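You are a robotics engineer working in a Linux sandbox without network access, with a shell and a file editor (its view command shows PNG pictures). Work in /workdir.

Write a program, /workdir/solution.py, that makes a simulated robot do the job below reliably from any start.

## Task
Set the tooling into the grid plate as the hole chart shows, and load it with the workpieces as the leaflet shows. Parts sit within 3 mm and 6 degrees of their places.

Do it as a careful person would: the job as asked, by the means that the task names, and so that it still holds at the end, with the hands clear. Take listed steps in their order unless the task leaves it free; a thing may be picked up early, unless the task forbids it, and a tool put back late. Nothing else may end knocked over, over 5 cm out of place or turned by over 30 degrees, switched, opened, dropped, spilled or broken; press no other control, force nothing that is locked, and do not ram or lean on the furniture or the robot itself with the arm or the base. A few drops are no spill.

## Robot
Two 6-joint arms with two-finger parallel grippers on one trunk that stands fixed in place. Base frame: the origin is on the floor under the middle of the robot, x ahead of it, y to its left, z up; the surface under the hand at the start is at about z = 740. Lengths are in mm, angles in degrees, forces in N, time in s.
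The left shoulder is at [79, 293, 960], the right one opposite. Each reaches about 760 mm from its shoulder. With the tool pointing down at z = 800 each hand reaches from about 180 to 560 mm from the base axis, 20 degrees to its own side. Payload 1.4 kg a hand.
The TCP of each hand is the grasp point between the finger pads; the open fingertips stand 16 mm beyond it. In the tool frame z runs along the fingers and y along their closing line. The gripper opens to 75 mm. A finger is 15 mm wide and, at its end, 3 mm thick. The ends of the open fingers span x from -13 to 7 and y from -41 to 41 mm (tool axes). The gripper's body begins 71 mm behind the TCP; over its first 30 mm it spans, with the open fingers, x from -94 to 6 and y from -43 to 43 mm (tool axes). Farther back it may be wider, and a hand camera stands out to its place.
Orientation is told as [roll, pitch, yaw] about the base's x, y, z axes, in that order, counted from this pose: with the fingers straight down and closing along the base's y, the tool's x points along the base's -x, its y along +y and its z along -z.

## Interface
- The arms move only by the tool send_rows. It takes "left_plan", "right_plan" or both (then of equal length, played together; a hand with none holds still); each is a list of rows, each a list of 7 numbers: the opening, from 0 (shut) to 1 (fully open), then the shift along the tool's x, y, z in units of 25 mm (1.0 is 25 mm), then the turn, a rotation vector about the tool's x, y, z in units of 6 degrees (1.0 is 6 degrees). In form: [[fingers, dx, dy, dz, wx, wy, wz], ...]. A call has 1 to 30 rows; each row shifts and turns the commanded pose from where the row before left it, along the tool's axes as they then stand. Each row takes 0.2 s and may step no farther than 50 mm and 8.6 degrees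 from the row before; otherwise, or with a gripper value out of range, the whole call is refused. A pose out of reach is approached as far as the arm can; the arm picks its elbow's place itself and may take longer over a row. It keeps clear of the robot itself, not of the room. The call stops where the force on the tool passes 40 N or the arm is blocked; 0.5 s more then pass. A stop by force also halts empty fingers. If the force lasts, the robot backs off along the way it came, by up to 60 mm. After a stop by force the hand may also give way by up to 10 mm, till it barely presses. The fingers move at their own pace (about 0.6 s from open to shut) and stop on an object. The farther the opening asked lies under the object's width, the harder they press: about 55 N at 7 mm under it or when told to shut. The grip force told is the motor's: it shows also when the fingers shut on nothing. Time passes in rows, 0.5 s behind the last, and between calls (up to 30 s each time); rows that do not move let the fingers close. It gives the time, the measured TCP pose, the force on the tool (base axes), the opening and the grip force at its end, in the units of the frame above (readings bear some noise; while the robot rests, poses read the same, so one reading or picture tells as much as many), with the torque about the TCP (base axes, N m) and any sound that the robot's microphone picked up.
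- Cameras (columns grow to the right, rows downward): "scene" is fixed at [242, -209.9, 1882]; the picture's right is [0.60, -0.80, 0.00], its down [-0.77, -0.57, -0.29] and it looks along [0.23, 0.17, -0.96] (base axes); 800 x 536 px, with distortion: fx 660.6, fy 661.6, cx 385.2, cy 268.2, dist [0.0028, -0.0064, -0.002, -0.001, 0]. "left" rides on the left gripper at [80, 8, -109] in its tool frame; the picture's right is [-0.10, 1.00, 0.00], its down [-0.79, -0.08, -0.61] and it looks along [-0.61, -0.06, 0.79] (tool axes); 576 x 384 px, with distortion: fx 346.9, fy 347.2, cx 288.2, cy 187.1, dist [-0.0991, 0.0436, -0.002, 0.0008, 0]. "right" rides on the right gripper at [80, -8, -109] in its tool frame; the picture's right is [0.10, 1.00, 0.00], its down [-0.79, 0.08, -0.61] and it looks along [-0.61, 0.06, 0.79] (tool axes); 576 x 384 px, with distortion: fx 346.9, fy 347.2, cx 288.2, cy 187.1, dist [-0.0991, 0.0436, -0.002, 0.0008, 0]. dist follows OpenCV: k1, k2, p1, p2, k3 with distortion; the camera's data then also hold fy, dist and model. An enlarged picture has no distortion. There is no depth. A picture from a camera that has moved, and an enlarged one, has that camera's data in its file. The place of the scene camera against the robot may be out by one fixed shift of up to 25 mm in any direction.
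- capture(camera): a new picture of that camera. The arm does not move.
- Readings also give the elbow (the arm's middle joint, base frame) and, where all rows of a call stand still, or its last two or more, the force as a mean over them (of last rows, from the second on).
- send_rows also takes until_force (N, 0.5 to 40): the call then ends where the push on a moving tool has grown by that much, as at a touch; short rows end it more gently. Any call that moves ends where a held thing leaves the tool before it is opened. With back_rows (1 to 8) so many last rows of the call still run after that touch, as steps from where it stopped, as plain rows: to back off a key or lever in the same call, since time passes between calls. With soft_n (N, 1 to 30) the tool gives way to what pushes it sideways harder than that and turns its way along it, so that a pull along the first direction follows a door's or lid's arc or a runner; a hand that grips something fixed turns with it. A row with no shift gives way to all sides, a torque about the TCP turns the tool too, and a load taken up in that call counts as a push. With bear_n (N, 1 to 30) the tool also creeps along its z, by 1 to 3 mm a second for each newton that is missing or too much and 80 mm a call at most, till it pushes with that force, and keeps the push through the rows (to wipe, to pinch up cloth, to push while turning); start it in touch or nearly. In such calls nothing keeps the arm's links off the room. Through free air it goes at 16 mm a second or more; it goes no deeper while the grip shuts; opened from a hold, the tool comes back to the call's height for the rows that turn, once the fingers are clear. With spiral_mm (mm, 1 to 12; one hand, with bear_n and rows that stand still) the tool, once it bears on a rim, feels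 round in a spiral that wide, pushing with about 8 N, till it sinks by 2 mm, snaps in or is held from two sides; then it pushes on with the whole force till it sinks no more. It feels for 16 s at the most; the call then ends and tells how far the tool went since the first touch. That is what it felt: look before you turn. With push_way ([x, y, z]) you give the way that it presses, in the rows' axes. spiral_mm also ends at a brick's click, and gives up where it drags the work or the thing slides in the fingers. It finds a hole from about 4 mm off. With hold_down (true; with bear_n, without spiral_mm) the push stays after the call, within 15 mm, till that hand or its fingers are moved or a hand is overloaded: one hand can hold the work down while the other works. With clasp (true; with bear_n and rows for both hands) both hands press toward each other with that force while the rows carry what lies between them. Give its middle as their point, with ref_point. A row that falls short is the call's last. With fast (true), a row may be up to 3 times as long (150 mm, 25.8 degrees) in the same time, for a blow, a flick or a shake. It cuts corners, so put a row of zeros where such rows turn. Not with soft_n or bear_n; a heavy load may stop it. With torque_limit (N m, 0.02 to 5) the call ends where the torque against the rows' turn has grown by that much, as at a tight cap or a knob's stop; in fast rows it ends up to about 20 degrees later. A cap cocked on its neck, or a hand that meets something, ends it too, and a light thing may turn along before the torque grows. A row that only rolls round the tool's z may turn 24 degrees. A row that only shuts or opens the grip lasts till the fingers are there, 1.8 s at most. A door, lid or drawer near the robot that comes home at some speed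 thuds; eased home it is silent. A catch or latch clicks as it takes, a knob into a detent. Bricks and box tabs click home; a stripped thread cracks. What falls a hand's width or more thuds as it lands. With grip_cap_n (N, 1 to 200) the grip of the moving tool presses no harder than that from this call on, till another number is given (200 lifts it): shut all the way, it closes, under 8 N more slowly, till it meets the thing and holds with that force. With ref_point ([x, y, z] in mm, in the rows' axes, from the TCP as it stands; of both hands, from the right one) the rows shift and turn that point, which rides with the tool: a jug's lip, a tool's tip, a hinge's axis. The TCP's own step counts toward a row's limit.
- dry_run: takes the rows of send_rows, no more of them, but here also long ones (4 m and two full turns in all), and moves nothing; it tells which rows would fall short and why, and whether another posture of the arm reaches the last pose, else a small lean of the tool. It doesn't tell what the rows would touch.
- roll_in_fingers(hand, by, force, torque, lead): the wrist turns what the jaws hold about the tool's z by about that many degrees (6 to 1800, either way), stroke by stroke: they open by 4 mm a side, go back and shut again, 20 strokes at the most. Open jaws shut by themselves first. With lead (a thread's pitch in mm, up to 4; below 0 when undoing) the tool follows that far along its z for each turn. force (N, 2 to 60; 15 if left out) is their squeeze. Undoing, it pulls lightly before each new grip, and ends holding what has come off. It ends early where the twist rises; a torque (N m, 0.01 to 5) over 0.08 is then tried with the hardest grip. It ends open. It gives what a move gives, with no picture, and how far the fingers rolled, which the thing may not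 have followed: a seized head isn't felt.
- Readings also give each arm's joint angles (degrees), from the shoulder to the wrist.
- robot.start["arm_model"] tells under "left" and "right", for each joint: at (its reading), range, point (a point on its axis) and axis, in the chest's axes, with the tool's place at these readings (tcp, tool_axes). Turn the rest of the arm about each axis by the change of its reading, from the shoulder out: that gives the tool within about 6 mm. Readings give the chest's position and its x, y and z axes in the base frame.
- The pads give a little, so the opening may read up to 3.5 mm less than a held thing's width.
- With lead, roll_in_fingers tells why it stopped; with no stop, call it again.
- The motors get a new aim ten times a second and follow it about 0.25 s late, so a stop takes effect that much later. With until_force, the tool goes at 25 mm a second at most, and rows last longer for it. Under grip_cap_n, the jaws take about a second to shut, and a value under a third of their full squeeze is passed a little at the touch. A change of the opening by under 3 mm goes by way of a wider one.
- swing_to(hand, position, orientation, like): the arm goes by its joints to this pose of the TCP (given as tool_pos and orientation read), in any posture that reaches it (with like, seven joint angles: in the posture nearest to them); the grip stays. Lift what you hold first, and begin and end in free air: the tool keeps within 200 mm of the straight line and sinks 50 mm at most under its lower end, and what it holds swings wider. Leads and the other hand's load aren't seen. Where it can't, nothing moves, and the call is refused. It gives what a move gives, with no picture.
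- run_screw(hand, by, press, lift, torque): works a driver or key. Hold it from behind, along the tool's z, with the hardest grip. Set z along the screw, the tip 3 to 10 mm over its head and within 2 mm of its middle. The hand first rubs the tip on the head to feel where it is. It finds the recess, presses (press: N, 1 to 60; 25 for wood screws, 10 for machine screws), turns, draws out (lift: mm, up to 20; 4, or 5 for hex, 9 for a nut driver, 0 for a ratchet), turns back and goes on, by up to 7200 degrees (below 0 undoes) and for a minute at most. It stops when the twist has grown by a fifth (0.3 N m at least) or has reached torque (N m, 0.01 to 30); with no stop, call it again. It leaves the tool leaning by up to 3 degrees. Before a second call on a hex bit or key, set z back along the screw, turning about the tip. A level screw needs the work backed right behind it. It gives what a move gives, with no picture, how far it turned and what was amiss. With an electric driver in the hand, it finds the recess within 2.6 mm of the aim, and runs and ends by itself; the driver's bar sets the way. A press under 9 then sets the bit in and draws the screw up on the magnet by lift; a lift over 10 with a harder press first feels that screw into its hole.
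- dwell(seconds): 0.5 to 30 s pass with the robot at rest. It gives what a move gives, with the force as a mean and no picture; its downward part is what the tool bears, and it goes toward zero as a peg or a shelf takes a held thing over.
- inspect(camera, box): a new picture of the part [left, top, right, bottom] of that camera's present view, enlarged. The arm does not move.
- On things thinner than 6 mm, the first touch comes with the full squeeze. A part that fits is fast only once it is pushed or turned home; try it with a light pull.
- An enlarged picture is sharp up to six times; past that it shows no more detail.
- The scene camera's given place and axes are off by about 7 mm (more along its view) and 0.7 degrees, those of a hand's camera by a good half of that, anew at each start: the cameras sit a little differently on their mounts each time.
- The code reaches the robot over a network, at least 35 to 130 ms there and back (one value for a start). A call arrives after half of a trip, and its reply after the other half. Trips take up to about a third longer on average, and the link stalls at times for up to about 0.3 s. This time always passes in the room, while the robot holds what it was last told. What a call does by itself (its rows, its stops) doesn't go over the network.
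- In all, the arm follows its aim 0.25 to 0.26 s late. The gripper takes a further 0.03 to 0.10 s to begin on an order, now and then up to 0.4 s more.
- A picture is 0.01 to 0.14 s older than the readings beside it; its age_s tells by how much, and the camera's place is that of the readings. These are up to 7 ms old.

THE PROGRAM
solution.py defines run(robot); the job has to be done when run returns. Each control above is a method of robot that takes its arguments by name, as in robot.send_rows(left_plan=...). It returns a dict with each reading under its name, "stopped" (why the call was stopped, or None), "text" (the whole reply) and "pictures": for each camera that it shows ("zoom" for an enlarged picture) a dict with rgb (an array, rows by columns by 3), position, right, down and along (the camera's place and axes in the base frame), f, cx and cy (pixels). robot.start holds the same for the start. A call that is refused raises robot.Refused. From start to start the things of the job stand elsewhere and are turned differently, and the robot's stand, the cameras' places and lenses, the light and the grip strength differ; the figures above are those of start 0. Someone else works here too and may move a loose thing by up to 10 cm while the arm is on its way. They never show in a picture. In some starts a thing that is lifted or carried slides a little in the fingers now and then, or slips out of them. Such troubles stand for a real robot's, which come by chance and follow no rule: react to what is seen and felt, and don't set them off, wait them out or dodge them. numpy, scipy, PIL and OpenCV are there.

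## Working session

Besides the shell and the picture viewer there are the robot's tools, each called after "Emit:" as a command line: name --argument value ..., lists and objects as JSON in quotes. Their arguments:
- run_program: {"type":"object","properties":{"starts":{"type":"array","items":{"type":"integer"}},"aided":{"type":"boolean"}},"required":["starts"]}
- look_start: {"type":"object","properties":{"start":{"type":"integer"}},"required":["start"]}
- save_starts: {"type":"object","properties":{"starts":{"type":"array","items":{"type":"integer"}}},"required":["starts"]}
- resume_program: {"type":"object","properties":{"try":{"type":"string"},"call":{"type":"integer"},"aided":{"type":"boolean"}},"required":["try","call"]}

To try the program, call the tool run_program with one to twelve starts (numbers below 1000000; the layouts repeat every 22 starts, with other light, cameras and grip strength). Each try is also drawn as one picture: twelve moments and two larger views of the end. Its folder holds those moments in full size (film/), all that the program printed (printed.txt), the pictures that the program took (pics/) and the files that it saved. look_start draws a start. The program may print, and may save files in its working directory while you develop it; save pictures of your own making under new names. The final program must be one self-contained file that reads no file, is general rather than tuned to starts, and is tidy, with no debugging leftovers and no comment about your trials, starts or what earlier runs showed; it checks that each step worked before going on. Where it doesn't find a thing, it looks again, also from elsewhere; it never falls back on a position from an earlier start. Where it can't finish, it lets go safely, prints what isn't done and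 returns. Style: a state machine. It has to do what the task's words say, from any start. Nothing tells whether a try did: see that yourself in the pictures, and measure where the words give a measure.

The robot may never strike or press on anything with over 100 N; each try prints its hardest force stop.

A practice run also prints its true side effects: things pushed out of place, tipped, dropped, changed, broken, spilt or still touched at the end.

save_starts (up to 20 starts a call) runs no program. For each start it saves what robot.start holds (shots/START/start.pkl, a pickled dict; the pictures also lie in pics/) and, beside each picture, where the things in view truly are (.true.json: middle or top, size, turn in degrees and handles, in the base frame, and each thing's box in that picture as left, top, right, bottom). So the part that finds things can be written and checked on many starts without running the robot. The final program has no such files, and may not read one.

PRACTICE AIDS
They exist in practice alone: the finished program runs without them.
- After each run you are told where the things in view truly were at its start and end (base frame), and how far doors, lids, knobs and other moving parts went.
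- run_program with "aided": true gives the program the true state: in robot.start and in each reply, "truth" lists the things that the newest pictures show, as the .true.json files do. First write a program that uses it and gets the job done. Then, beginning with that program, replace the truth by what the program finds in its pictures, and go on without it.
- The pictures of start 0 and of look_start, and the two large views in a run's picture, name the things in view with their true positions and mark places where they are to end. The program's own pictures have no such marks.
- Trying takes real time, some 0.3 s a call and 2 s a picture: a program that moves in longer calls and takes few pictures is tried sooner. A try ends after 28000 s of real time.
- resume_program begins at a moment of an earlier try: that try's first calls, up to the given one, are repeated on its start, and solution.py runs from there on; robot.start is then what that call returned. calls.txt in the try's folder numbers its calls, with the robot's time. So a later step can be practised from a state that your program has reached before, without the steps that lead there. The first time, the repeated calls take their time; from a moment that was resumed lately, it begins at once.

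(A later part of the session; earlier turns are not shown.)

```bash
cd /workdir && cat src/a_core.py src/b_shapes.py
```

```text
"""Set the tooling into the grid plate and load it with the workpieces.

All geometry is kept in the plate's frame: the origin is on the table under the
middle of the plate, x runs along the rising row numbers, y toward column A and
z up.  Lengths are in mm and angles in degrees.  The plate's holes calibrate the
arms and cameras; parts are found by fitting their outlines to several pictures.
"""
import copy
import itertools

import cv2
import numpy as np
from scipy.spatial import ConvexHull, cKDTree
from scipy.spatial.transform import Rotation

cv2.setNumThreads(1)

# ---------------------------------------------------------------- rigid motions

EX, EY, EZ = np.eye(3)


def unit(v):
    v = np.asarray(v, float)
    return v / np.maximum(np.linalg.norm(v, axis=-1, keepdims=True), 1e-12)


def norm(v):
    return np.linalg.norm(v, axis=-1)


def axis_turn(axis, degrees):
    angle = np.radians(degrees)
    i, j = (axis + 1) % 3, (axis + 2) % 3
    R = np.zeros(np.shape(angle) + (3, 3))
    R[..., axis, axis] = 1
    R[..., i, i] = R[..., j, j] = np.cos(angle)
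    R[..., j, i] = np.sin(angle)
    R[..., i, j] = -R[..., j, i]
    return R


def rx(degrees):
    return axis_turn(0, degrees)


def ry(degrees):
    return axis_turn(1, degrees)


def rz(degrees):
    return axis_turn(2, degrees)


def turn(vector):
    """Rotation matrix of a rotation vector."""
    return Rotation.from_rotvec(np.array(vector, float), degrees=True).as_matrix()


def turn_vector(R):
    return Rotation.from_matrix(R).as_rotvec(degrees=True)


def angle_between(a, b):
    return np.degrees(np.arccos(np.clip(np.sum(unit(a) * unit(b), -1), -1, 1)))


def turn_onto(a, b):
    """The shortest rotation that takes direction a to direction b."""
    return turn(unit(np.cross(a, b) + 1e-9 * EX) * angle_between(a, b))


def heading(v):
    return np.degrees(np.arctan2(v[..., 1], v[..., 0]))


def pose(R=np.eye(3), p=(0, 0, 0)):
    p = np.asarray(p, float)
    T = np.zeros(np.broadcast_shapes(R.shape[:-2], p.shape[:-1]) + (4, 4))
    T[..., :3, :3], T[..., :3, 3], T[..., 3, 3] = R, p, 1
    return T


def inverse(T):
    R = np.swapaxes(T[..., :3, :3], -1, -2)
    return pose(R, -(R @ T[..., :3, 3:])[..., 0])


def apply(T, points):
    points = np.asarray(points, float)
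    if points.ndim == 1:
        return T[..., :3, :3] @ points + T[..., :3, 3]
    return points @ np.swapaxes(T[..., :3, :3], -1, -2) + T[..., None, :3, 3]


def shifted(T, step):
    return pose(T[..., :3, :3], T[..., :3, 3] + step)


def nudged(T, twist):
    """T shifted by twist[:3] and turned about its own origin by twist[3:]."""
    return pose(turn(twist[3:]) @ T[:3, :3], T[:3, 3] + twist[:3])


def difference(A, B):
    """The twist that takes pose B to pose A."""
    R = A[..., :3, :3] @ np.swapaxes(B[..., :3, :3], -1, -2)
    return np.concatenate([A[..., :3, 3] - B[..., :3, 3], turn_vector(R)], -1)


def grid(*values):
    """All combinations of the given values, one flat array for each argument."""
    return [a.ravel().astype(float) for a in np.meshgrid(*values, indexing="ij")]


# ------------------------------------------------------------------- kinematics
# An arm's frame lies on its first axis at shoulder height.  Its six angles are
# zero with the upper arm upright, the forearm ahead and the fingers down.

DOWN = np.diag([-1.0, 1.0, -1.0])
SHOULDER, UPPER_ARM = np.array([20.0, 0, 0]), np.array([0, 0, 264.0])
FOREARM, WRIST = np.array([245.0, 0, 60.05]), np.array([0, 0, -74.05])
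HAND = np.array([-44.0, 0, -166.27])
LOWEST = np.array([-140, -80, -68, -174, -84, -114.0])
HIGHEST = np.array([140, 112, 80, -5, 84, 114.0])


def chain(q):
    """Tool pose, and a point on each joint's axis with that axis, for angles q."""
    R1 = rz(q[..., 0])
    R2 = R1 @ ry(q[..., 1])
    R3 = R2 @ ry(q[..., 2])
    R4 = R3 @ ry(q[..., 3])
    R5 = R4 @ rx(q[..., 4])
    R6 = R5 @ rz(q[..., 5])
    shoulder = R1 @ SHOULDER
    elbow = shoulder + R2 @ UPPER_ARM
    wrist = elbow + R3 @ FOREARM
    hand = wrist + R4 @ WRIST
    points = np.stack([0 * hand, shoulder, elbow, wrist, hand, hand], -2)
    axes = np.stack([R1[..., 2], R1[..., 1], R1[..., 1], R1[..., 1], R4[..., 0], R5[..., 2]], -2)
    return pose(R6 @ DOWN, hand + R6 @ HAND), points, axes


def forward(q):
    return chain(q)[0]


def jacobian(q, at=None):
    """Twist of the tool (or of the point at, riding on it) per degree of each joint."""
    T, points, axes = chain(q)
    at = T[:3, 3] if at is None else at
    return np.vstack([np.radians(np.cross(axes, at - points)).T, axes.T])


def backward(T):
    """Joint angles for tool poses; a pose that is too far gives a straight elbow."""
    R = T[..., :3, :3] @ DOWN
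    hand = T[..., :3, 3] - R @ HAND
    q1 = heading(hand)
    R = rz(-q1) @ R
    pitch = np.degrees(np.arctan2(R[..., 0, 2], R[..., 2, 2]))
    q5 = np.degrees(np.arcsin(np.clip(-R[..., 1, 2], -1, 1)))
    q6 = np.degrees(np.arctan2(R[..., 1, 0], R[..., 1, 1]))
    wrist = (rz(-q1) @ hand[..., None])[..., 0] - ry(pitch) @ WRIST - SHOULDER
    a, b = norm(UPPER_ARM), norm(FOREARM)
    bend = np.arccos(np.clip((norm(wrist) ** 2 - a * a - b * b) / (2 * a * b), -1, 1))
    q2 = np.degrees(np.arctan2(wrist[..., 0], wrist[..., 2])
                    - np.arctan2(b * np.sin(bend), a + b * np.cos(bend)))
    q3 = np.degrees(bend - np.arctan2(FOREARM[0], FOREARM[2]))
    return np.stack([q1, q2, q3, pitch - q2 - q3, q5, q6], -1)


def joint_room(q):
    """Degrees left to the nearest joint limit."""
    return np.minimum(q - LOWEST, HIGHEST - q).min(-1)


def weight_torque(q):
    """Rough torque (N m) of the arm's own weight about each joint."""
    T, p, axes = chain(q)
    masses = [(1.5, (p[..., 1, :] + p[..., 2, :]) / 2), (1.0, (p[..., 2, :] + p[..., 3, :]) / 2),
              (0.5, (p[..., 3, :] + p[..., 4, :]) / 2), (0.4, apply(T, [-44, 0, -131])),
              (0.7, apply(T, [-44, 0, -90]))]
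    torque = np.zeros(q.shape)
    for last, (mass, at) in enumerate(masses, 2):
        lever = at[..., None, :] - p
        moment = lever[..., 0] * axes[..., 1] - lever[..., 1] * axes[..., 0]
        torque[..., :last] += 9.81e-3 * mass * moment[..., :last]
    return torque


class Calibration:
    """Where a hand and its camera truly are, given the angles that the motors read."""

    PLAY = np.array([0.15, 0.03, 0.0, 0.0, 0.09, 0.05])
    SAG = np.array([0, 0.04, 0.03, 0.3, 0.6, 0])
    WOBBLE = np.array([0.04, 0.025, 0.025, 0.03, 0.04, 0.03])
    # Expected size of each error: base pose, joint zeros, sag, camera mount.
    SPREAD = np.array([30, 30, 15, 1, 1.5, 3, 1, 2, 2, 3, 3, 3,
                       1e-3, 0.03, 0.03, 0.1, 0.2, 1e-3, 3, 3, 4, 0.3, 0.3, 0.3])

    def __init__(self, base, mount):
        self.given_base, self.given_mount = base, mount
        self.samples = []
        self.use(np.zeros(len(self.SPREAD)))

    def use(self, errors):
        self.errors = errors
        self.base = nudged(self.given_base, errors[:6])
        self.zeros, self.sag = errors[6:12], self.SAG + errors[12:18]
        self.mount = nudged(self.given_mount, errors[18:])

    def bent(self, q):
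        return self.zeros + self.sag * weight_torque(q)

    def tool(self, q):
        return self.base @ forward(q + self.bent(q))

    def angles(self, T):
        q = backward(inverse(self.base) @ T)
        return q - self.bent(q - self.zeros)

    def camera_spread(self, q, wobble):
        """Covariance of the camera's pose where each joint may be off by wobble."""
        J = jacobian(q, (forward(q) @ self.mount)[:3, 3]) * wobble
        J = np.kron(np.eye(2), self.base[:3, :3]) @ J
        return J @ J.T + np.diag([0.1] * 3 + [0.015] * 3) ** 2

    def learn(self, q, camera, covariance):
        """Add a camera pose measured on the plate and fit the errors anew."""
        spread = covariance + self.camera_spread(q, self.WOBBLE)
        self.samples.append((q, camera, np.linalg.inv(np.linalg.cholesky(spread))))
        angles, cameras, whiten = map(np.array, zip(*self.samples))

        def misfit(errors):
            self.use(errors)
            return (whiten @ difference(self.tool(angles) @ self.mount, cameras)[..., None])[..., 0]

        errors = self.errors
        for round_ in range(3):
            r = misfit(errors)
            trust = 1 / np.sqrt(1 + min(round_, 1) * (norm(r)[:, None] / 6) ** 2)
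            J = np.stack([((misfit(errors + 1e-3 * step) - r) * trust).ravel() * 1e3
                          for step in np.diag(self.SPREAD)], 1)
            pull = J.T @ (r * trust).ravel() + errors / self.SPREAD
            errors = errors - self.SPREAD * np.linalg.solve(J.T @ J + np.eye(len(errors)), pull)
        return norm(misfit(errors))
from a_core import *  # dev
# ----------------------------------------------------------------------- shapes


def circle(radius, z, at=(0, 0), count=24):
    return rz(np.arange(count) * 360 / count) @ [radius, 0, z] + [*at, 0]


def turned(*profile, at=(0, 0)):
    """Corners of a round piece whose profile is given as (radius, z) pairs."""
    count = 28 if max(radius for radius, _ in profile) > 5 else 16
    return np.vstack([circle(radius, z, at, count) for radius, z in profile])


def slab(length, width, bottom, top, rounding=0.0, at=(0, 0)):
    """Corners of a block whose upright edges may be rounded."""
    signs = np.array(list(itertools.product((-1, 1), repeat=2)))
    middles = signs * (np.array([length, width]) / 2 - rounding) + at
    return np.vstack([circle(rounding, z, middle, 12) for middle in middles for z in (bottom, top)])


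class Shape:
    """A rigid thing made of convex pieces, with points along its edges and on its skin.

    Pieces are (colour, corners) pairs; rims are the (radius, z, place) of holes.  The
    origin moves to the middle of the bounding box.
    """

    def __init__(self, pieces, rims=(), spacing=2.0):
        corners = np.vstack([points for _, points in pieces])
        self.half = np.ptp(corners, axis=0) / 2
        self.middle = corners.min(0) + self.half
        self.corners, self.radius = corners - self.middle, norm(corners - self.middle).max()
        self.colour = pieces[0][0]
        self.pieces = [np.unique((points - self.middle).round(9), axis=0) for _, points in pieces]
        hulls = [ConvexHull(points) for points in self.pieces]
        solids = [hull.equations[np.unique(hull.equations.round(3), axis=0, return_index=True)[1]]
                  for hull in hulls]
        self.planes = np.vstack(solids).astype(np.float32)
        self.firsts = np.cumsum([0] + [len(solid) for solid in solids[:-1]])
        edges, skin = [], []
        for index, hull in enumerate(hulls):
            coloured = pieces[index][0] == self.colour
            for rows, kept in ((self.edges_of(hull, spacing), edges), (self.skin_of(hull, spacing), skin)):
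                outside = (np.delete(self.distances(rows[:, :3]), index, 1) > 0.01).all(1)
                kept.append(np.column_stack([rows[outside], np.full(outside.sum(), coloured)]))
        for radius, z, at in rims:
            spokes = circle(1, 0, count=max(16, int(6 * radius / spacing)))
            face = np.sign(z - self.middle[2]) * EZ + 0 * spokes
            edges.append(np.column_stack([spokes * radius + [*at, z] - self.middle, np.cross(face, spokes),
                                          face, face, np.zeros(len(spokes))]))
        self.edges, self.skin = np.vstack(edges), np.vstack(skin)
        bend = angle_between(self.edges[:, 6:9], self.edges[:, 9:12])
        self.sharp = (bend > 35) | (bend < 0.1)

    @staticmethod
    def edges_of(hull, spacing):
        """Rows of point, direction and the normals of the two faces that meet there."""
        rows = []
        for face, neighbours in enumerate(hull.neighbors):
            for corner, other in enumerate(neighbours):
                normals = hull.equations[[face, other], :3]
                if other > face and normals[0] @ normals[1] < 0.9999:
                    a, b = hull.points[np.delete(hull.simplices[face], corner)]
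                    count = max(1, round(norm(b - a) / spacing))
                    rows += [[*a + (b - a) * (k + 0.5) / count, *unit(b - a), *normals.ravel()]
                             for k in range(count)]
        return np.array(rows)

    @staticmethod
    def skin_of(hull, spacing):
        """Rows of point and normal, strewn evenly over the faces."""
        triangles = hull.points[hull.simplices]
        area = np.cumsum(norm(np.cross(triangles[:, 1] - triangles[:, 0], triangles[:, 2] - triangles[:, 0])))
        faces = np.searchsorted(area, np.arange(0.1, area[-1], 6 * spacing ** 2))
        shares = np.random.default_rng(0).dirichlet(np.ones(3), len(faces))
        return np.column_stack([(shares[:, None] @ triangles[faces])[:, 0], hull.equations[faces, :3]])

    def heights(self, points):
        return points.astype(np.float32) @ self.planes[:, :3].T + self.planes[:, 3]

    def distances(self, points):
        """Distance of each point from each piece; negative inside."""
        return np.maximum.reduceat(self.heights(points), self.firsts, -1)

    def crossings(self, points, eye):
        """For rays from the eye through points: whether the shape is before, and whether behind, them."""
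        at_point = self.heights(points) + 0.08
        slope = self.heights(eye) + 0.08 - at_point
        share = -at_point / np.where(abs(slope) < 1e-6, 1e-6, slope)
        enter = np.maximum.reduceat(np.where(slope < 0, share, -9), self.firsts, -1)
        leave = np.minimum.reduceat(np.where(slope < 0, 1, share), self.firsts, -1)
        return ((enter < leave) & (leave > 0)).any(-1), (enter < leave).any(-1)

    def outline(self, eye, most=150, wanted=True):
        """Edge points seen from eye, their outward directions across the line of sight,
        and which of them part the shape's own colour from the background."""
        sight = eye - self.edges[:, :3]
        first, second = (np.einsum("ij,ij->i", self.edges[:, k:k + 3], sight) > 0 for k in (6, 9))
        chosen = np.flatnonzero(wanted & ((first != second) | (self.sharp & first)))
        chosen = chosen[np.linspace(0, len(chosen) - 1, min(most, len(chosen))).astype(int)]
        edges = self.edges[chosen]
        outward = unit(np.cross(edges[:, 3:6], sight[chosen]))
        outward *= np.where(np.sum(outward * (edges[:, 6:9] + edges[:, 9:12]), 1) < 0, -1, 1)[:, None]
        hidden, backed = self.crossings(edges[:, :3], eye)
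        return edges[~hidden, :3], outward[~hidden], (~backed & (edges[:, 12] > 0))[~hidden]


PIN, PITCH, PLATE_TOP = 10.0, 25.0, 22.0
HOLES = np.array([[(row - 3) * PITCH, (4 - column) * PITCH, PLATE_TOP]
                  for row in range(7) for column in range(9)])


def pin(x=0.0, y=0.0):
    return "steel", turned((2.8, 0), (4, 1.5), (4, PIN), at=(x, y))


def vee_half(side):
    return "black", np.array([[side * x, y, z] for y in (-10, 10)
                              for x, z in ((0, PIN), (33, PIN), (33, 36), (14, 36), (0, 22))], float)


VEE = Shape([vee_half(-1), vee_half(1), pin(-25), pin(25)], spacing=3)
STUD = Shape([("steel", turned((6.5, PIN), (6.5, 25.5), (6, 26))), pin(),
              ("steel", turned((2, 26), (2, 30), (0.8, 33)))], spacing=1.5)
MANDREL = Shape([("steel", turned((15, PIN), (15, 21.4), (14.4, 22))), pin(),
                 ("steel", turned((10, 22), (10, 32.1), (8.2, 34)))])
NEST = Shape([("black", slab(38, 110, PIN, 24, 3)), pin(y=-37.5), pin(y=37.5)],
             [(12.5, 24, (0, y)) for y in (-35, 0, 35)], spacing=4)
SHAFT = Shape([("steel", turned((12, -25), (12, 25))), ("steel", turned((8, -60), (8, 60)))], spacing=3)
NAMEPLATE = Shape([("red", slab(40, 90, 0, 3, 3))],
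                  [(2.8, z, (x, y)) for x in (-12.5, 12.5) for y in (-37.5, 37.5) for z in (0, 3)], spacing=3)
RINGS = {colour: Shape([(colour, turned((18, 0), (18, 14)))], [(10.4, z, (0, 0)) for z in (0, 14)])
         for colour in ("brass", "black")}
KNOBS = {colour: Shape([(colour, turned((11.8, 0), (11.8, 8))), (colour, turned((12, 8.8), (12, 17.6), (10.3, 20)))])
         for colour in ("green", "blue", "orange")}
PLATE = Shape([("plate", slab(195, 245, 4, PLATE_TOP, 5))], [(4.3, PLATE_TOP, at) for at in HOLES[:, :2]], spacing=20)
TOOL_TRAY = Shape([("white", slab(200, 230, 0, 17, 6))], spacing=10)
WORK_TRAY = Shape([("white", slab(200, 230, 0, 12, 6))]
                  + [("black", slab(34, 5, 12, 20, at=(0, y))) for y in (-68, -18)], spacing=10)
CARD = Shape([("white", slab(4, 428, 0, 305) @ ry(25).T)], spacing=12)
PLATFORM = Shape([("black", slab(280, 860, 85, 160))], spacing=60)


def finger_section(z, back, inner, outer):
    return [[x, y, z] for x in (back, 6.8) for y in (inner, outer)]


def finger(side):
    sections = np.array([finger_section(16, -5, 0, 2.8), finger_section(-11, -29.5, 0.3, 7.5),
                         finger_section(-30, -48, 1, 15), finger_section(-54, -94, 1.5, 25)], float)
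    return Shape([("black", sections[k:k + 2].reshape(-1, 3) * [1, side, 1]) for k in range(3)], spacing=3)


FINGERS = {side: finger(side) for side in (-1, 1)}


def fingers_at(tool, opening):
    return [(shape, tool @ pose(p=shape.middle + side * opening / 2 * EY)) for side, shape in FINGERS.items()]
```

```bash
cd /workdir && cat src/c_view.py src/d_fit.py src/e_arm.py
```

```text
from b_shapes import *  # dev
# --------------------------------------------------------------------- pictures


def reported_pose(picture):
    axes = np.array([picture["right"], picture["down"], picture["along"]]).T
    return pose(Rotation.from_matrix(axes).as_matrix(), picture["position"])


class View:
    """A picture without distortion, and the pose of the camera that took it."""

    def __init__(self, picture, camera, T):
        self.rgb = np.ascontiguousarray(picture["rgb"], np.uint8)
        self.f, self.middle = picture["f"], np.array([picture["cx"], picture["cy"]])
        self.size = np.array(self.rgb.shape[1::-1])
        self.camera, self.T = camera, T
        self.doubt, self.own_hand, self.levels = 1.0, [], [self.rgb]

    @property
    def eye(self):
        return self.T[:3, 3]

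    def depth(self, points):
        return (points - self.eye) @ self.T[:3, 2]

    def project(self, points):
        local = (points - self.eye) @ self.T[:3, :3]
        return self.middle + self.f * local[..., :2] / np.maximum(local[..., 2:], 1.0)

    def contains(self, pixels, border=2):
        return ((pixels >= border) & (pixels <= self.size - 1 - border)).all(-1)

    def rays(self, pixels):
        flat = (pixels - self.middle) / self.f
        return flat @ self.T[:3, :2].T + self.T[:3, 2]

    def at_height(self, pixels, z):
        rays = self.rays(pixels)
        return self.eye + rays * (z - self.eye[2]) / np.minimum(rays[..., 2:], -1e-3)

    def sample(self, pixels, blur=1.0):
        """Colours at a two-dimensional array of pixels, smoothed over about blur pixels."""
        level = int(np.clip(np.log2(blur) + 0.3, 0, 4))
        while len(self.levels) <= level:
            self.levels.append(cv2.pyrDown(self.levels[-1]))
        return cv2.remap(self.levels[level], (pixels / 2 ** level).astype(np.float32), None,
                         cv2.INTER_LINEAR, borderMode=cv2.BORDER_REPLICATE).astype(np.float32)


def dark_spots(view):
    """Middles (pixels) of the dark round spots that have the size of the plate's holes."""
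    grey = cv2.GaussianBlur(view.rgb.astype(np.float32).mean(2), (0, 0), 0.7)
    light = grey / (1 + cv2.morphologyEx(grey, cv2.MORPH_CLOSE, np.ones((41, 41), np.uint8)))
    count, labels, boxes, _ = cv2.connectedComponentsWithStats((light < 0.66).astype(np.uint8))
    spots = []
    for label, (x, y, w, h, area) in enumerate(boxes):
        if area < 6 or max(w, h) > 45 or not view.contains(np.array([[x, y], [x + w, y + h]])).all():
            continue
        window = np.s_[y - 2:y + h + 2, x - 2:x + w + 2]
        near = cv2.dilate((labels[window] == label).astype(np.uint8), np.ones((3, 3), np.uint8))
        m = cv2.moments(np.clip((0.82 - light[window]) / 0.25, 0, 1) * near)
        spread = np.array([[m["mu20"], m["mu11"]], [m["mu11"], m["mu02"]]]) / m["m00"]
        middle = np.array([m["m10"], m["m01"]]) / m["m00"] + [x - 2, y - 2]
        flat = view.at_height(middle + [[0, 0], [1, 0], [0, 1]], PLATE_TOP)[:, :2]
        scale = (flat[1:] - flat[0]).T
        across = 4 * np.sqrt(np.abs(np.linalg.eigvalsh(scale @ spread @ scale.T)))
        filled = m["m00"] / (4 * np.pi * np.sqrt(abs(np.linalg.det(spread))) + 1e-9)
        if filled > 0.88 and across[0] > 5.5 and across[1] < 13:
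            spots.append(middle)
    return np.array(spots).reshape(-1, 2)


def largest_lattice(points):
    """The largest square lattice of the plate's pitch among points: {cell: index}."""
    tree, best = cKDTree(points), {}
    around = np.array(list(itertools.product((-1, 0, 1), repeat=2)))
    for seed, point in enumerate(points):
        step = points[tree.query(point, 2)[1][-1] % len(points)] - point
        if seed in best.values() or not 0.75 < norm(step) / PITCH < 1.2:
            continue
        axes = rz((heading(step) + 45) % 90 - 45)[:2, :2] * PITCH
        gaps, nearest = tree.query(point + around @ axes.T)
        cells = {tuple(c): i for c, gap, i in zip(around, gaps, nearest) if gap < 8}
        for _ in range(9):
            if len(cells) < 7:
                break
            H = cv2.findHomography(np.array(list(cells), float), points[list(cells.values())])[0]
            if H is None:
                break
            wider = np.unique((np.array(list(cells))[:, None] + around).reshape(-1, 2), axis=0)
            gaps, nearest = tree.query(cv2.perspectiveTransform(wider[None].astype(float), H)[0])
            cells = {tuple(c): i for c, gap, i in zip(wider, gaps, nearest) if gap < 1.6}
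        best = max(best, cells, key=len)
    return best


def pixel_motion(view, points, about):
    """How points move in the picture per unit of their twist about a given point."""
    local = (points - view.eye) @ view.T[:3, :3]
    shift = view.T[:3, :2].T - local[:, :2, None] / local[:, 2, None, None] * view.T[:3, 2]
    shift = shift * view.f / local[:, 2, None, None]
    return np.concatenate([shift, np.radians(np.cross((points - about)[:, None], shift))], -1)


def locate_by_lattice(view, trusted):
    """Camera pose and its covariance from the plate's holes, or None.

    Which hole is which follows from the lattice's extent or, if the view's pose is
    trusted, from that pose.
    """
    spots = dark_spots(view)
    flat = view.at_height(spots, PLATE_TOP)[:, :2]
    cells = largest_lattice(flat) if len(spots) >= 20 else {}
    if len(cells) < 20:
        return None
    index, used = np.array(list(cells)), list(cells.values())
    if (np.ptp(index, axis=0) == [6, 8]).all():
        index = index - index.min(0) - [3, 4]
    else:
        offset = (flat[used] / PITCH - index).mean(0)
        index = index + np.round(offset)
        if not trusted or abs(offset - np.round(offset)).max() > 0.3 or (abs(index) > [3, 4]).any():
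            return None
    holes = np.column_stack([index * PITCH, np.full(len(index), PLATE_TOP)])
    M = cv2.estimateAffinePartial2D(flat[used], index * PITCH, method=cv2.LMEDS)[0]
    view.T = pose(rz(heading(M[:, 0])), [*M[:, 2], 0]) @ view.T
    upward = view.T[2, :3]
    for round_ in range(10):
        miss = spots[used] - view.project(holes)
        trust = 1 / (1 + (round_ > 4) * (norm(miss) / 0.3) ** 2)
        J = -(pixel_motion(view, holes, view.eye) * trust[:, None, None]).reshape(-1, 6)
        view.T = nudged(view.T, np.linalg.lstsq(J, (miss * trust[:, None]).ravel(), rcond=None)[0])
    if np.median(norm(miss)) > 0.5 or angle_between(upward, view.T[2, :3]) > 15:
        return None
    return view.T, np.linalg.inv(J.T @ J) * 0.15 ** 2


def plate_colour(view):
    between = np.column_stack(grid(np.arange(-1.5, 2) * PITCH, np.arange(-2.5, 3) * PITCH, PLATE_TOP))
    return np.median(view.sample(view.project(between)[None], 2)[0], 0)
from c_view import *  # dev
# -------------------------------------------------------------- outline fitting


def hidden_by(bodies, points, eye):
    """Which points are hidden from the eye by any of the (shape, pose) bodies."""
    hidden = np.zeros(len(points), bool)
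    sight = unit(points - eye)
    for shape, T in bodies:
        offset = T[:3, 3] - eye
        near = ~hidden & (offset @ offset - (sight @ offset) ** 2 < shape.radius ** 2)
        if near.any():
            hidden[near] = shape.crossings((points[near] - T[:3, 3]) @ T[:3, :3], -offset @ T[:3, :3])[0]
    return hidden


class Edges:
    """The picture's edges on short lines across a shape's expected outline."""

    TAPS = np.arange(-11, 12)

    def __init__(self, view, shift, shape, T, reach, others):
        inside = view.contains(view.project(apply(T, shape.edges[:, :3])), 3)
        points, outward, bounding = shape.outline(apply(inverse(T), view.eye), wanted=inside)
        points, outward = apply(T, points), outward @ T[:3, :3].T
        seen = ~hidden_by(others + view.own_hand, points, view.eye)
        self.view, self.count = view, seen.sum()
        if self.count < 8:
            return
        points, outward, bounding = points[seen], outward[seen], bounding[seen]
        self.grain = view.depth(T[:3, 3]) / view.f
        self.step = max(reach / 9, 0.7 * self.grain)
        pixels, motion = view.project(points) + shift / self.grain, pixel_motion(view, points, T[:3, 3])
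        along = unit((motion[..., :3] @ np.cross(outward, points - view.eye)[..., None])[..., 0])
        self.across = np.column_stack([-along[:, 1], along[:, 0]])
        self.motion = (self.across[:, None] @ motion)[:, 0] * self.grain
        self.pixels = pixels  # dev
        stride = self.step / self.grain
        lines = pixels[:, None] + self.across[:, None] * self.TAPS[:, None] * stride
        colours = [view.sample(lines + along[:, None] * side * stride, stride) for side in (-1, 0, 1)]
        mean = sum(colours) / 3
        rise = norm(mean[:, 2:] - mean[:, :-2])
        before, peak, after = rise[:, :-2], rise[:, 1:-1], rise[:, 2:]
        strength = np.maximum(peak - 1.2 * norm(colours[2] - colours[0])[:, 2:-2], 0)
        self.weight = ((peak >= before) & (peak > after)) * strength ** 2 / (strength ** 2 + 7.0 ** 2)
        self.weight *= 0.4 + 0.6 * peak / (peak.max(1, keepdims=True) + 1e-3)
        between = np.clip((after - before) / np.maximum(4 * peak - 2 * (before + after), 1e-3), -0.5, 0.5)
        self.offset = (self.TAPS[2:-2] + between) * self.step

    def pull(self, expected, width):
        """For each line: how far its likely edge is from expected (mm), and how sure that is."""
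        miss = self.offset - expected[:, None]
        odds = self.weight * np.exp(-0.5 * (miss / (width * self.step)) ** 2)
        total = odds.sum(1)
        return (odds * miss).sum(1) / (total + 1e-9), total / (total + 0.15)


class Fit:
    """A shape's pose, refined until its outline lies on the edges of the views.

    The pose is drawn toward the guess as the covariance spread of its twist allows.
    """

    def __init__(self, shape, guess, spread, views, others=(), reaches=(5, 2.5, 1.2)):
        self.shape, self.T, self.spread, self.support = shape, guess, spread, 0.0
        self.shifts = {view: np.zeros(2) for view in views}
        for reach in reaches:
            edges = [Edges(view, self.shifts[view], shape, self.T, reach, list(others)) for view in views]
            self.edges = [e for e in edges if e.count >= 8]
            if not self.edges:
                self.support = 0.0
                return
            self.refine(guess, np.linalg.inv(spread))

    def refine(self, guess, stiffness):
        size = 6 + 2 * len(self.edges)
        prior = np.diag(np.repeat([0.0] * 3 + [e.view.doubt ** -2 for e in self.edges], 2))
        prior[:6, :6] = stiffness
        wanted = np.concatenate([difference(guess, self.T)] + [-self.shifts[e.view] for e in self.edges])
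        x = np.zeros(size)
        slopes = [np.zeros((e.count, size)) for e in self.edges]
        for k, (J, e) in enumerate(zip(slopes, self.edges)):
            J[:, :6], J[:, 6 + 2 * k:8 + 2 * k] = e.motion, e.across
        for width in (5, 4, 3, 2.2, 1.6, 1.2, 1.2):
            H, g, sure = prior.copy(), prior @ (wanted - x), []
            for J, e in zip(slopes, self.edges):
                miss, e.sure = e.pull(J @ x, width)
                weight = e.sure / (width * e.step * 1.2) ** 2
                H += (J.T * weight) @ J
                g += (J.T * weight) @ miss
                sure.append(e.sure)
            x += np.linalg.solve(H, g)
        self.T, self.spread = nudged(self.T, x[:6]), np.linalg.inv(H)[:6, :6]
        self.support = np.concatenate(sure).mean()
        for e, shift in zip(self.edges, x[6:].reshape(-1, 2)):
            self.shifts[e.view] += shift


def spread_of(*sizes):
    return np.diag(np.square(np.array(sizes, float)))
from c_view import *  # dev
# ------------------------------------------------------------------------- arms

FULL_OPENING, TABLE_HEIGHT = 75.0, 740.0


class Stopped(Exception):
    """A move ended before its last row."""


class Arm:
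    """One arm: its readings, its commanded pose and its moves through joint space."""

    FRICTION = np.array([0.3, 1.1, -0.8, 0.7, 0.65, 0.6])

    def __init__(self, rig, side):
        self.rig, self.side = rig, side
        self.sign = 1 if side == "left" else -1
        start = rig.robot.start
        self.origin = np.array(start["chest position"]) + [*start["arm_model"][side]["point"][0][:2], 0]
        self.q, self.slack, self.grip = None, np.zeros(6), FULL_OPENING
        self.read(start)
        self.aim = self.reading
        mount = inverse(shifted(self.reading, self.origin)) @ reported_pose(start["pictures"][side])
        self.model = Calibration(pose(p=self.origin - TABLE_HEIGHT * EZ), mount)
        self.parked = np.array([80.0 * self.sign, 0, 20, -20, 0, 0])

    def read(self, reply):
        """Take over the readings; joint angles and tool pose refine each other."""
        def value(name):
            return np.array(reply[f"{self.side}_{name}"], float)

        R = Rotation.from_euler("xyz", value("orientation"), degrees=True).as_matrix()
        q = np.delete(value("joint angles"), 2) - [0, 0, 90, 90, 90, 0]
        self.update(pose(R @ DOWN, value("tool_pos")), q * [-self.sign, 1, 1, 1, self.sign, self.sign], 1.0)
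        self.opening, self.force = float(value("opening")), value("ft_force")

    def update(self, tool, q, trust):
        self.reading = shifted(tool, -self.origin)
        weight = np.repeat([0.4, 1, trust], [3, 3, 6])
        miss = np.concatenate([difference(self.reading, forward(q)), np.zeros(6)])
        q = q + np.linalg.lstsq(np.vstack([jacobian(q), np.eye(6)]) * weight[:, None], miss * weight,
                                rcond=None)[0]
        if self.q is not None:
            self.slack = np.clip(self.slack + self.q - q, -Calibration.PLAY, Calibration.PLAY)
        self.q = q

    @property
    def tool(self):
        return self.model.tool(self.q + self.slack)

    @property
    def commanded(self):
        return backward(self.aim)

    def play(self, postures, **options):
        """Command one posture after the other, a row each."""
        rows = []
        for T in forward(np.array(postures)):
            step = inverse(self.aim) @ T
            shift, twist = step[:3, 3].round(1), turn_vector(step[:3, :3]).round(2)
            self.aim = self.aim @ pose(turn(twist), shift)
            rows.append([float(x) for x in (self.grip / FULL_OPENING, *shift / 25, *twist / 6)])
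        for first in range(0, len(rows), 30):
            reply = self.rig.call("send_rows", **{f"{self.side}_plan": rows[first:first + 30]}, **options)
            if reply["stopped"] or "out of reach" in reply["text"]:
                self.aim = self.reading
                raise Stopped(reply["stopped"] or "out of reach")

    def steps(self, waypoints, speed=40.0):
        """Postures for rows that pass through the waypoints at speed mm a row."""
        postures = [self.commanded]
        for q in waypoints:
            line = np.linspace(postures[-1], q, 13)
            T = forward(line)
            move = difference(T[1:], T[:-1]) * 12
            count = max(norm(move[:, :3]).max() / speed, norm(move[:, 3:]).max() / min(8, speed / 2), 1)
            postures += list(np.linspace(postures[-1], q, int(np.ceil(count)) + 1)[1:])
        return postures[1:]

    def move(self, *waypoints, speed=40.0):
        self.play(self.steps(waypoints, speed) + [waypoints[-1]])

    def anchor(self):
        """Set the commanded pose absolutely, which ends the drift of relative rows."""
        angles = Rotation.from_matrix(self.aim[:3, :3] @ DOWN).as_euler("xyz", degrees=True).round(1)
        position = (self.aim[:3, 3] + self.origin).round(1)
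        try:
            self.rig.call("swing_to", hand=self.side, position=position.tolist(), orientation=angles.tolist())
        except self.rig.robot.Refused:
            return
        self.aim = pose(Rotation.from_euler("xyz", angles, degrees=True).as_matrix() @ DOWN,
                        position - self.origin)

    def set_grip(self, opening, **options):
        self.grip = float(np.clip(opening, 0, FULL_OPENING))
        self.play([self.commanded], **options)


class Rig:
    """The robot's two arms and three cameras."""

    def __init__(self, robot):
        self.robot = robot
        self.arms = {side: Arm(self, side) for side in ("left", "right")}
        self.scene_camera = shifted(reported_pose(robot.start["pictures"]["scene"]), -TABLE_HEIGHT * EZ)

    def call(self, control, **arguments):
        reply = getattr(self.robot, control)(**arguments)
        for arm in self.arms.values():
            arm.read(reply)
        return reply

    def other(self, arm):
        return self.arms["right" if arm.side == "left" else "left"]

    def move_frame(self, T):
        self.scene_camera = T @ self.scene_camera
        for arm in self.arms.values():
            arm.model = Calibration(T @ arm.model.base, arm.model.mount)

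    def camera_pose(self, camera):
        arm = self.arms.get(camera)
        return arm.tool @ arm.model.mount if arm else self.scene_camera

    def look(self, camera, points=None, margin=0.0):
        """A picture of the whole view, or one enlarged to the points with a margin (mm)."""
        whole = View(self.robot.start["pictures"][camera], camera, self.camera_pose(camera))
        middle, half = whole.size / 2, whole.size / 2
        if points is not None:
            points = np.reshape(points, (-1, 3))
            pad = (margin * whole.f / np.maximum(whole.depth(points), 30))[:, None]
            low, high = (whole.project(points) - pad).min(0), (whole.project(points) + pad).max(0)
            half = half * np.clip(((high - low) / whole.size).max(), 1 / 6, 1)
            flat = ((low + high) / 2 - whole.middle) / whole.f
            bulge = self.robot.start["pictures"][camera]["dist"][0] * min(flat @ flat, 0.7)
            middle = np.clip(whole.middle + flat * whole.f * (1 + bulge), half, whole.size - half)
        return self.inspect(camera, np.ravel([middle - half, middle + half] / whole.size))

    def inspect(self, camera, shares):
        """An enlarged picture of a box that is given in shares of the whole view."""
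        size = self.robot.start["pictures"][camera]["rgb"].shape[1::-1]
        box = np.round(np.multiply(shares, 2 * size)).astype(int).tolist()
        picture = self.robot.inspect(camera=camera, box=box)["pictures"]["zoom"]
        arm = self.arms.get(camera)
        if arm:
            arm.update(reported_pose(picture) @ inverse(arm.model.given_mount), arm.q, 0.1)
        view = View(picture, camera, self.camera_pose(camera))
        view.own_hand = fingers_at(arm.tool, arm.opening + 0.6) if arm else []
        REC.note(view=view.T, tag=REC.tag, tool=arm and arm.tool, op=arm and arm.opening)  # dev
        return view


def looking_at(arm, target, azimuth, elevation, distance, lift=12.0, roll=0.0):
    """Tool poses whose camera sees target, lift degrees off its axis, away from the fingers."""
    R = rz(azimuth) @ ry(elevation)
    axes = R @ rx(roll) @ ry(-np.asarray(lift)) @ np.array([[0, 0, 1], [1, 0, 0], [0, 1, 0.0]])
    return pose(axes, target - R[..., 0] * np.asarray(distance)[..., None]) @ inverse(arm.model.mount)
```

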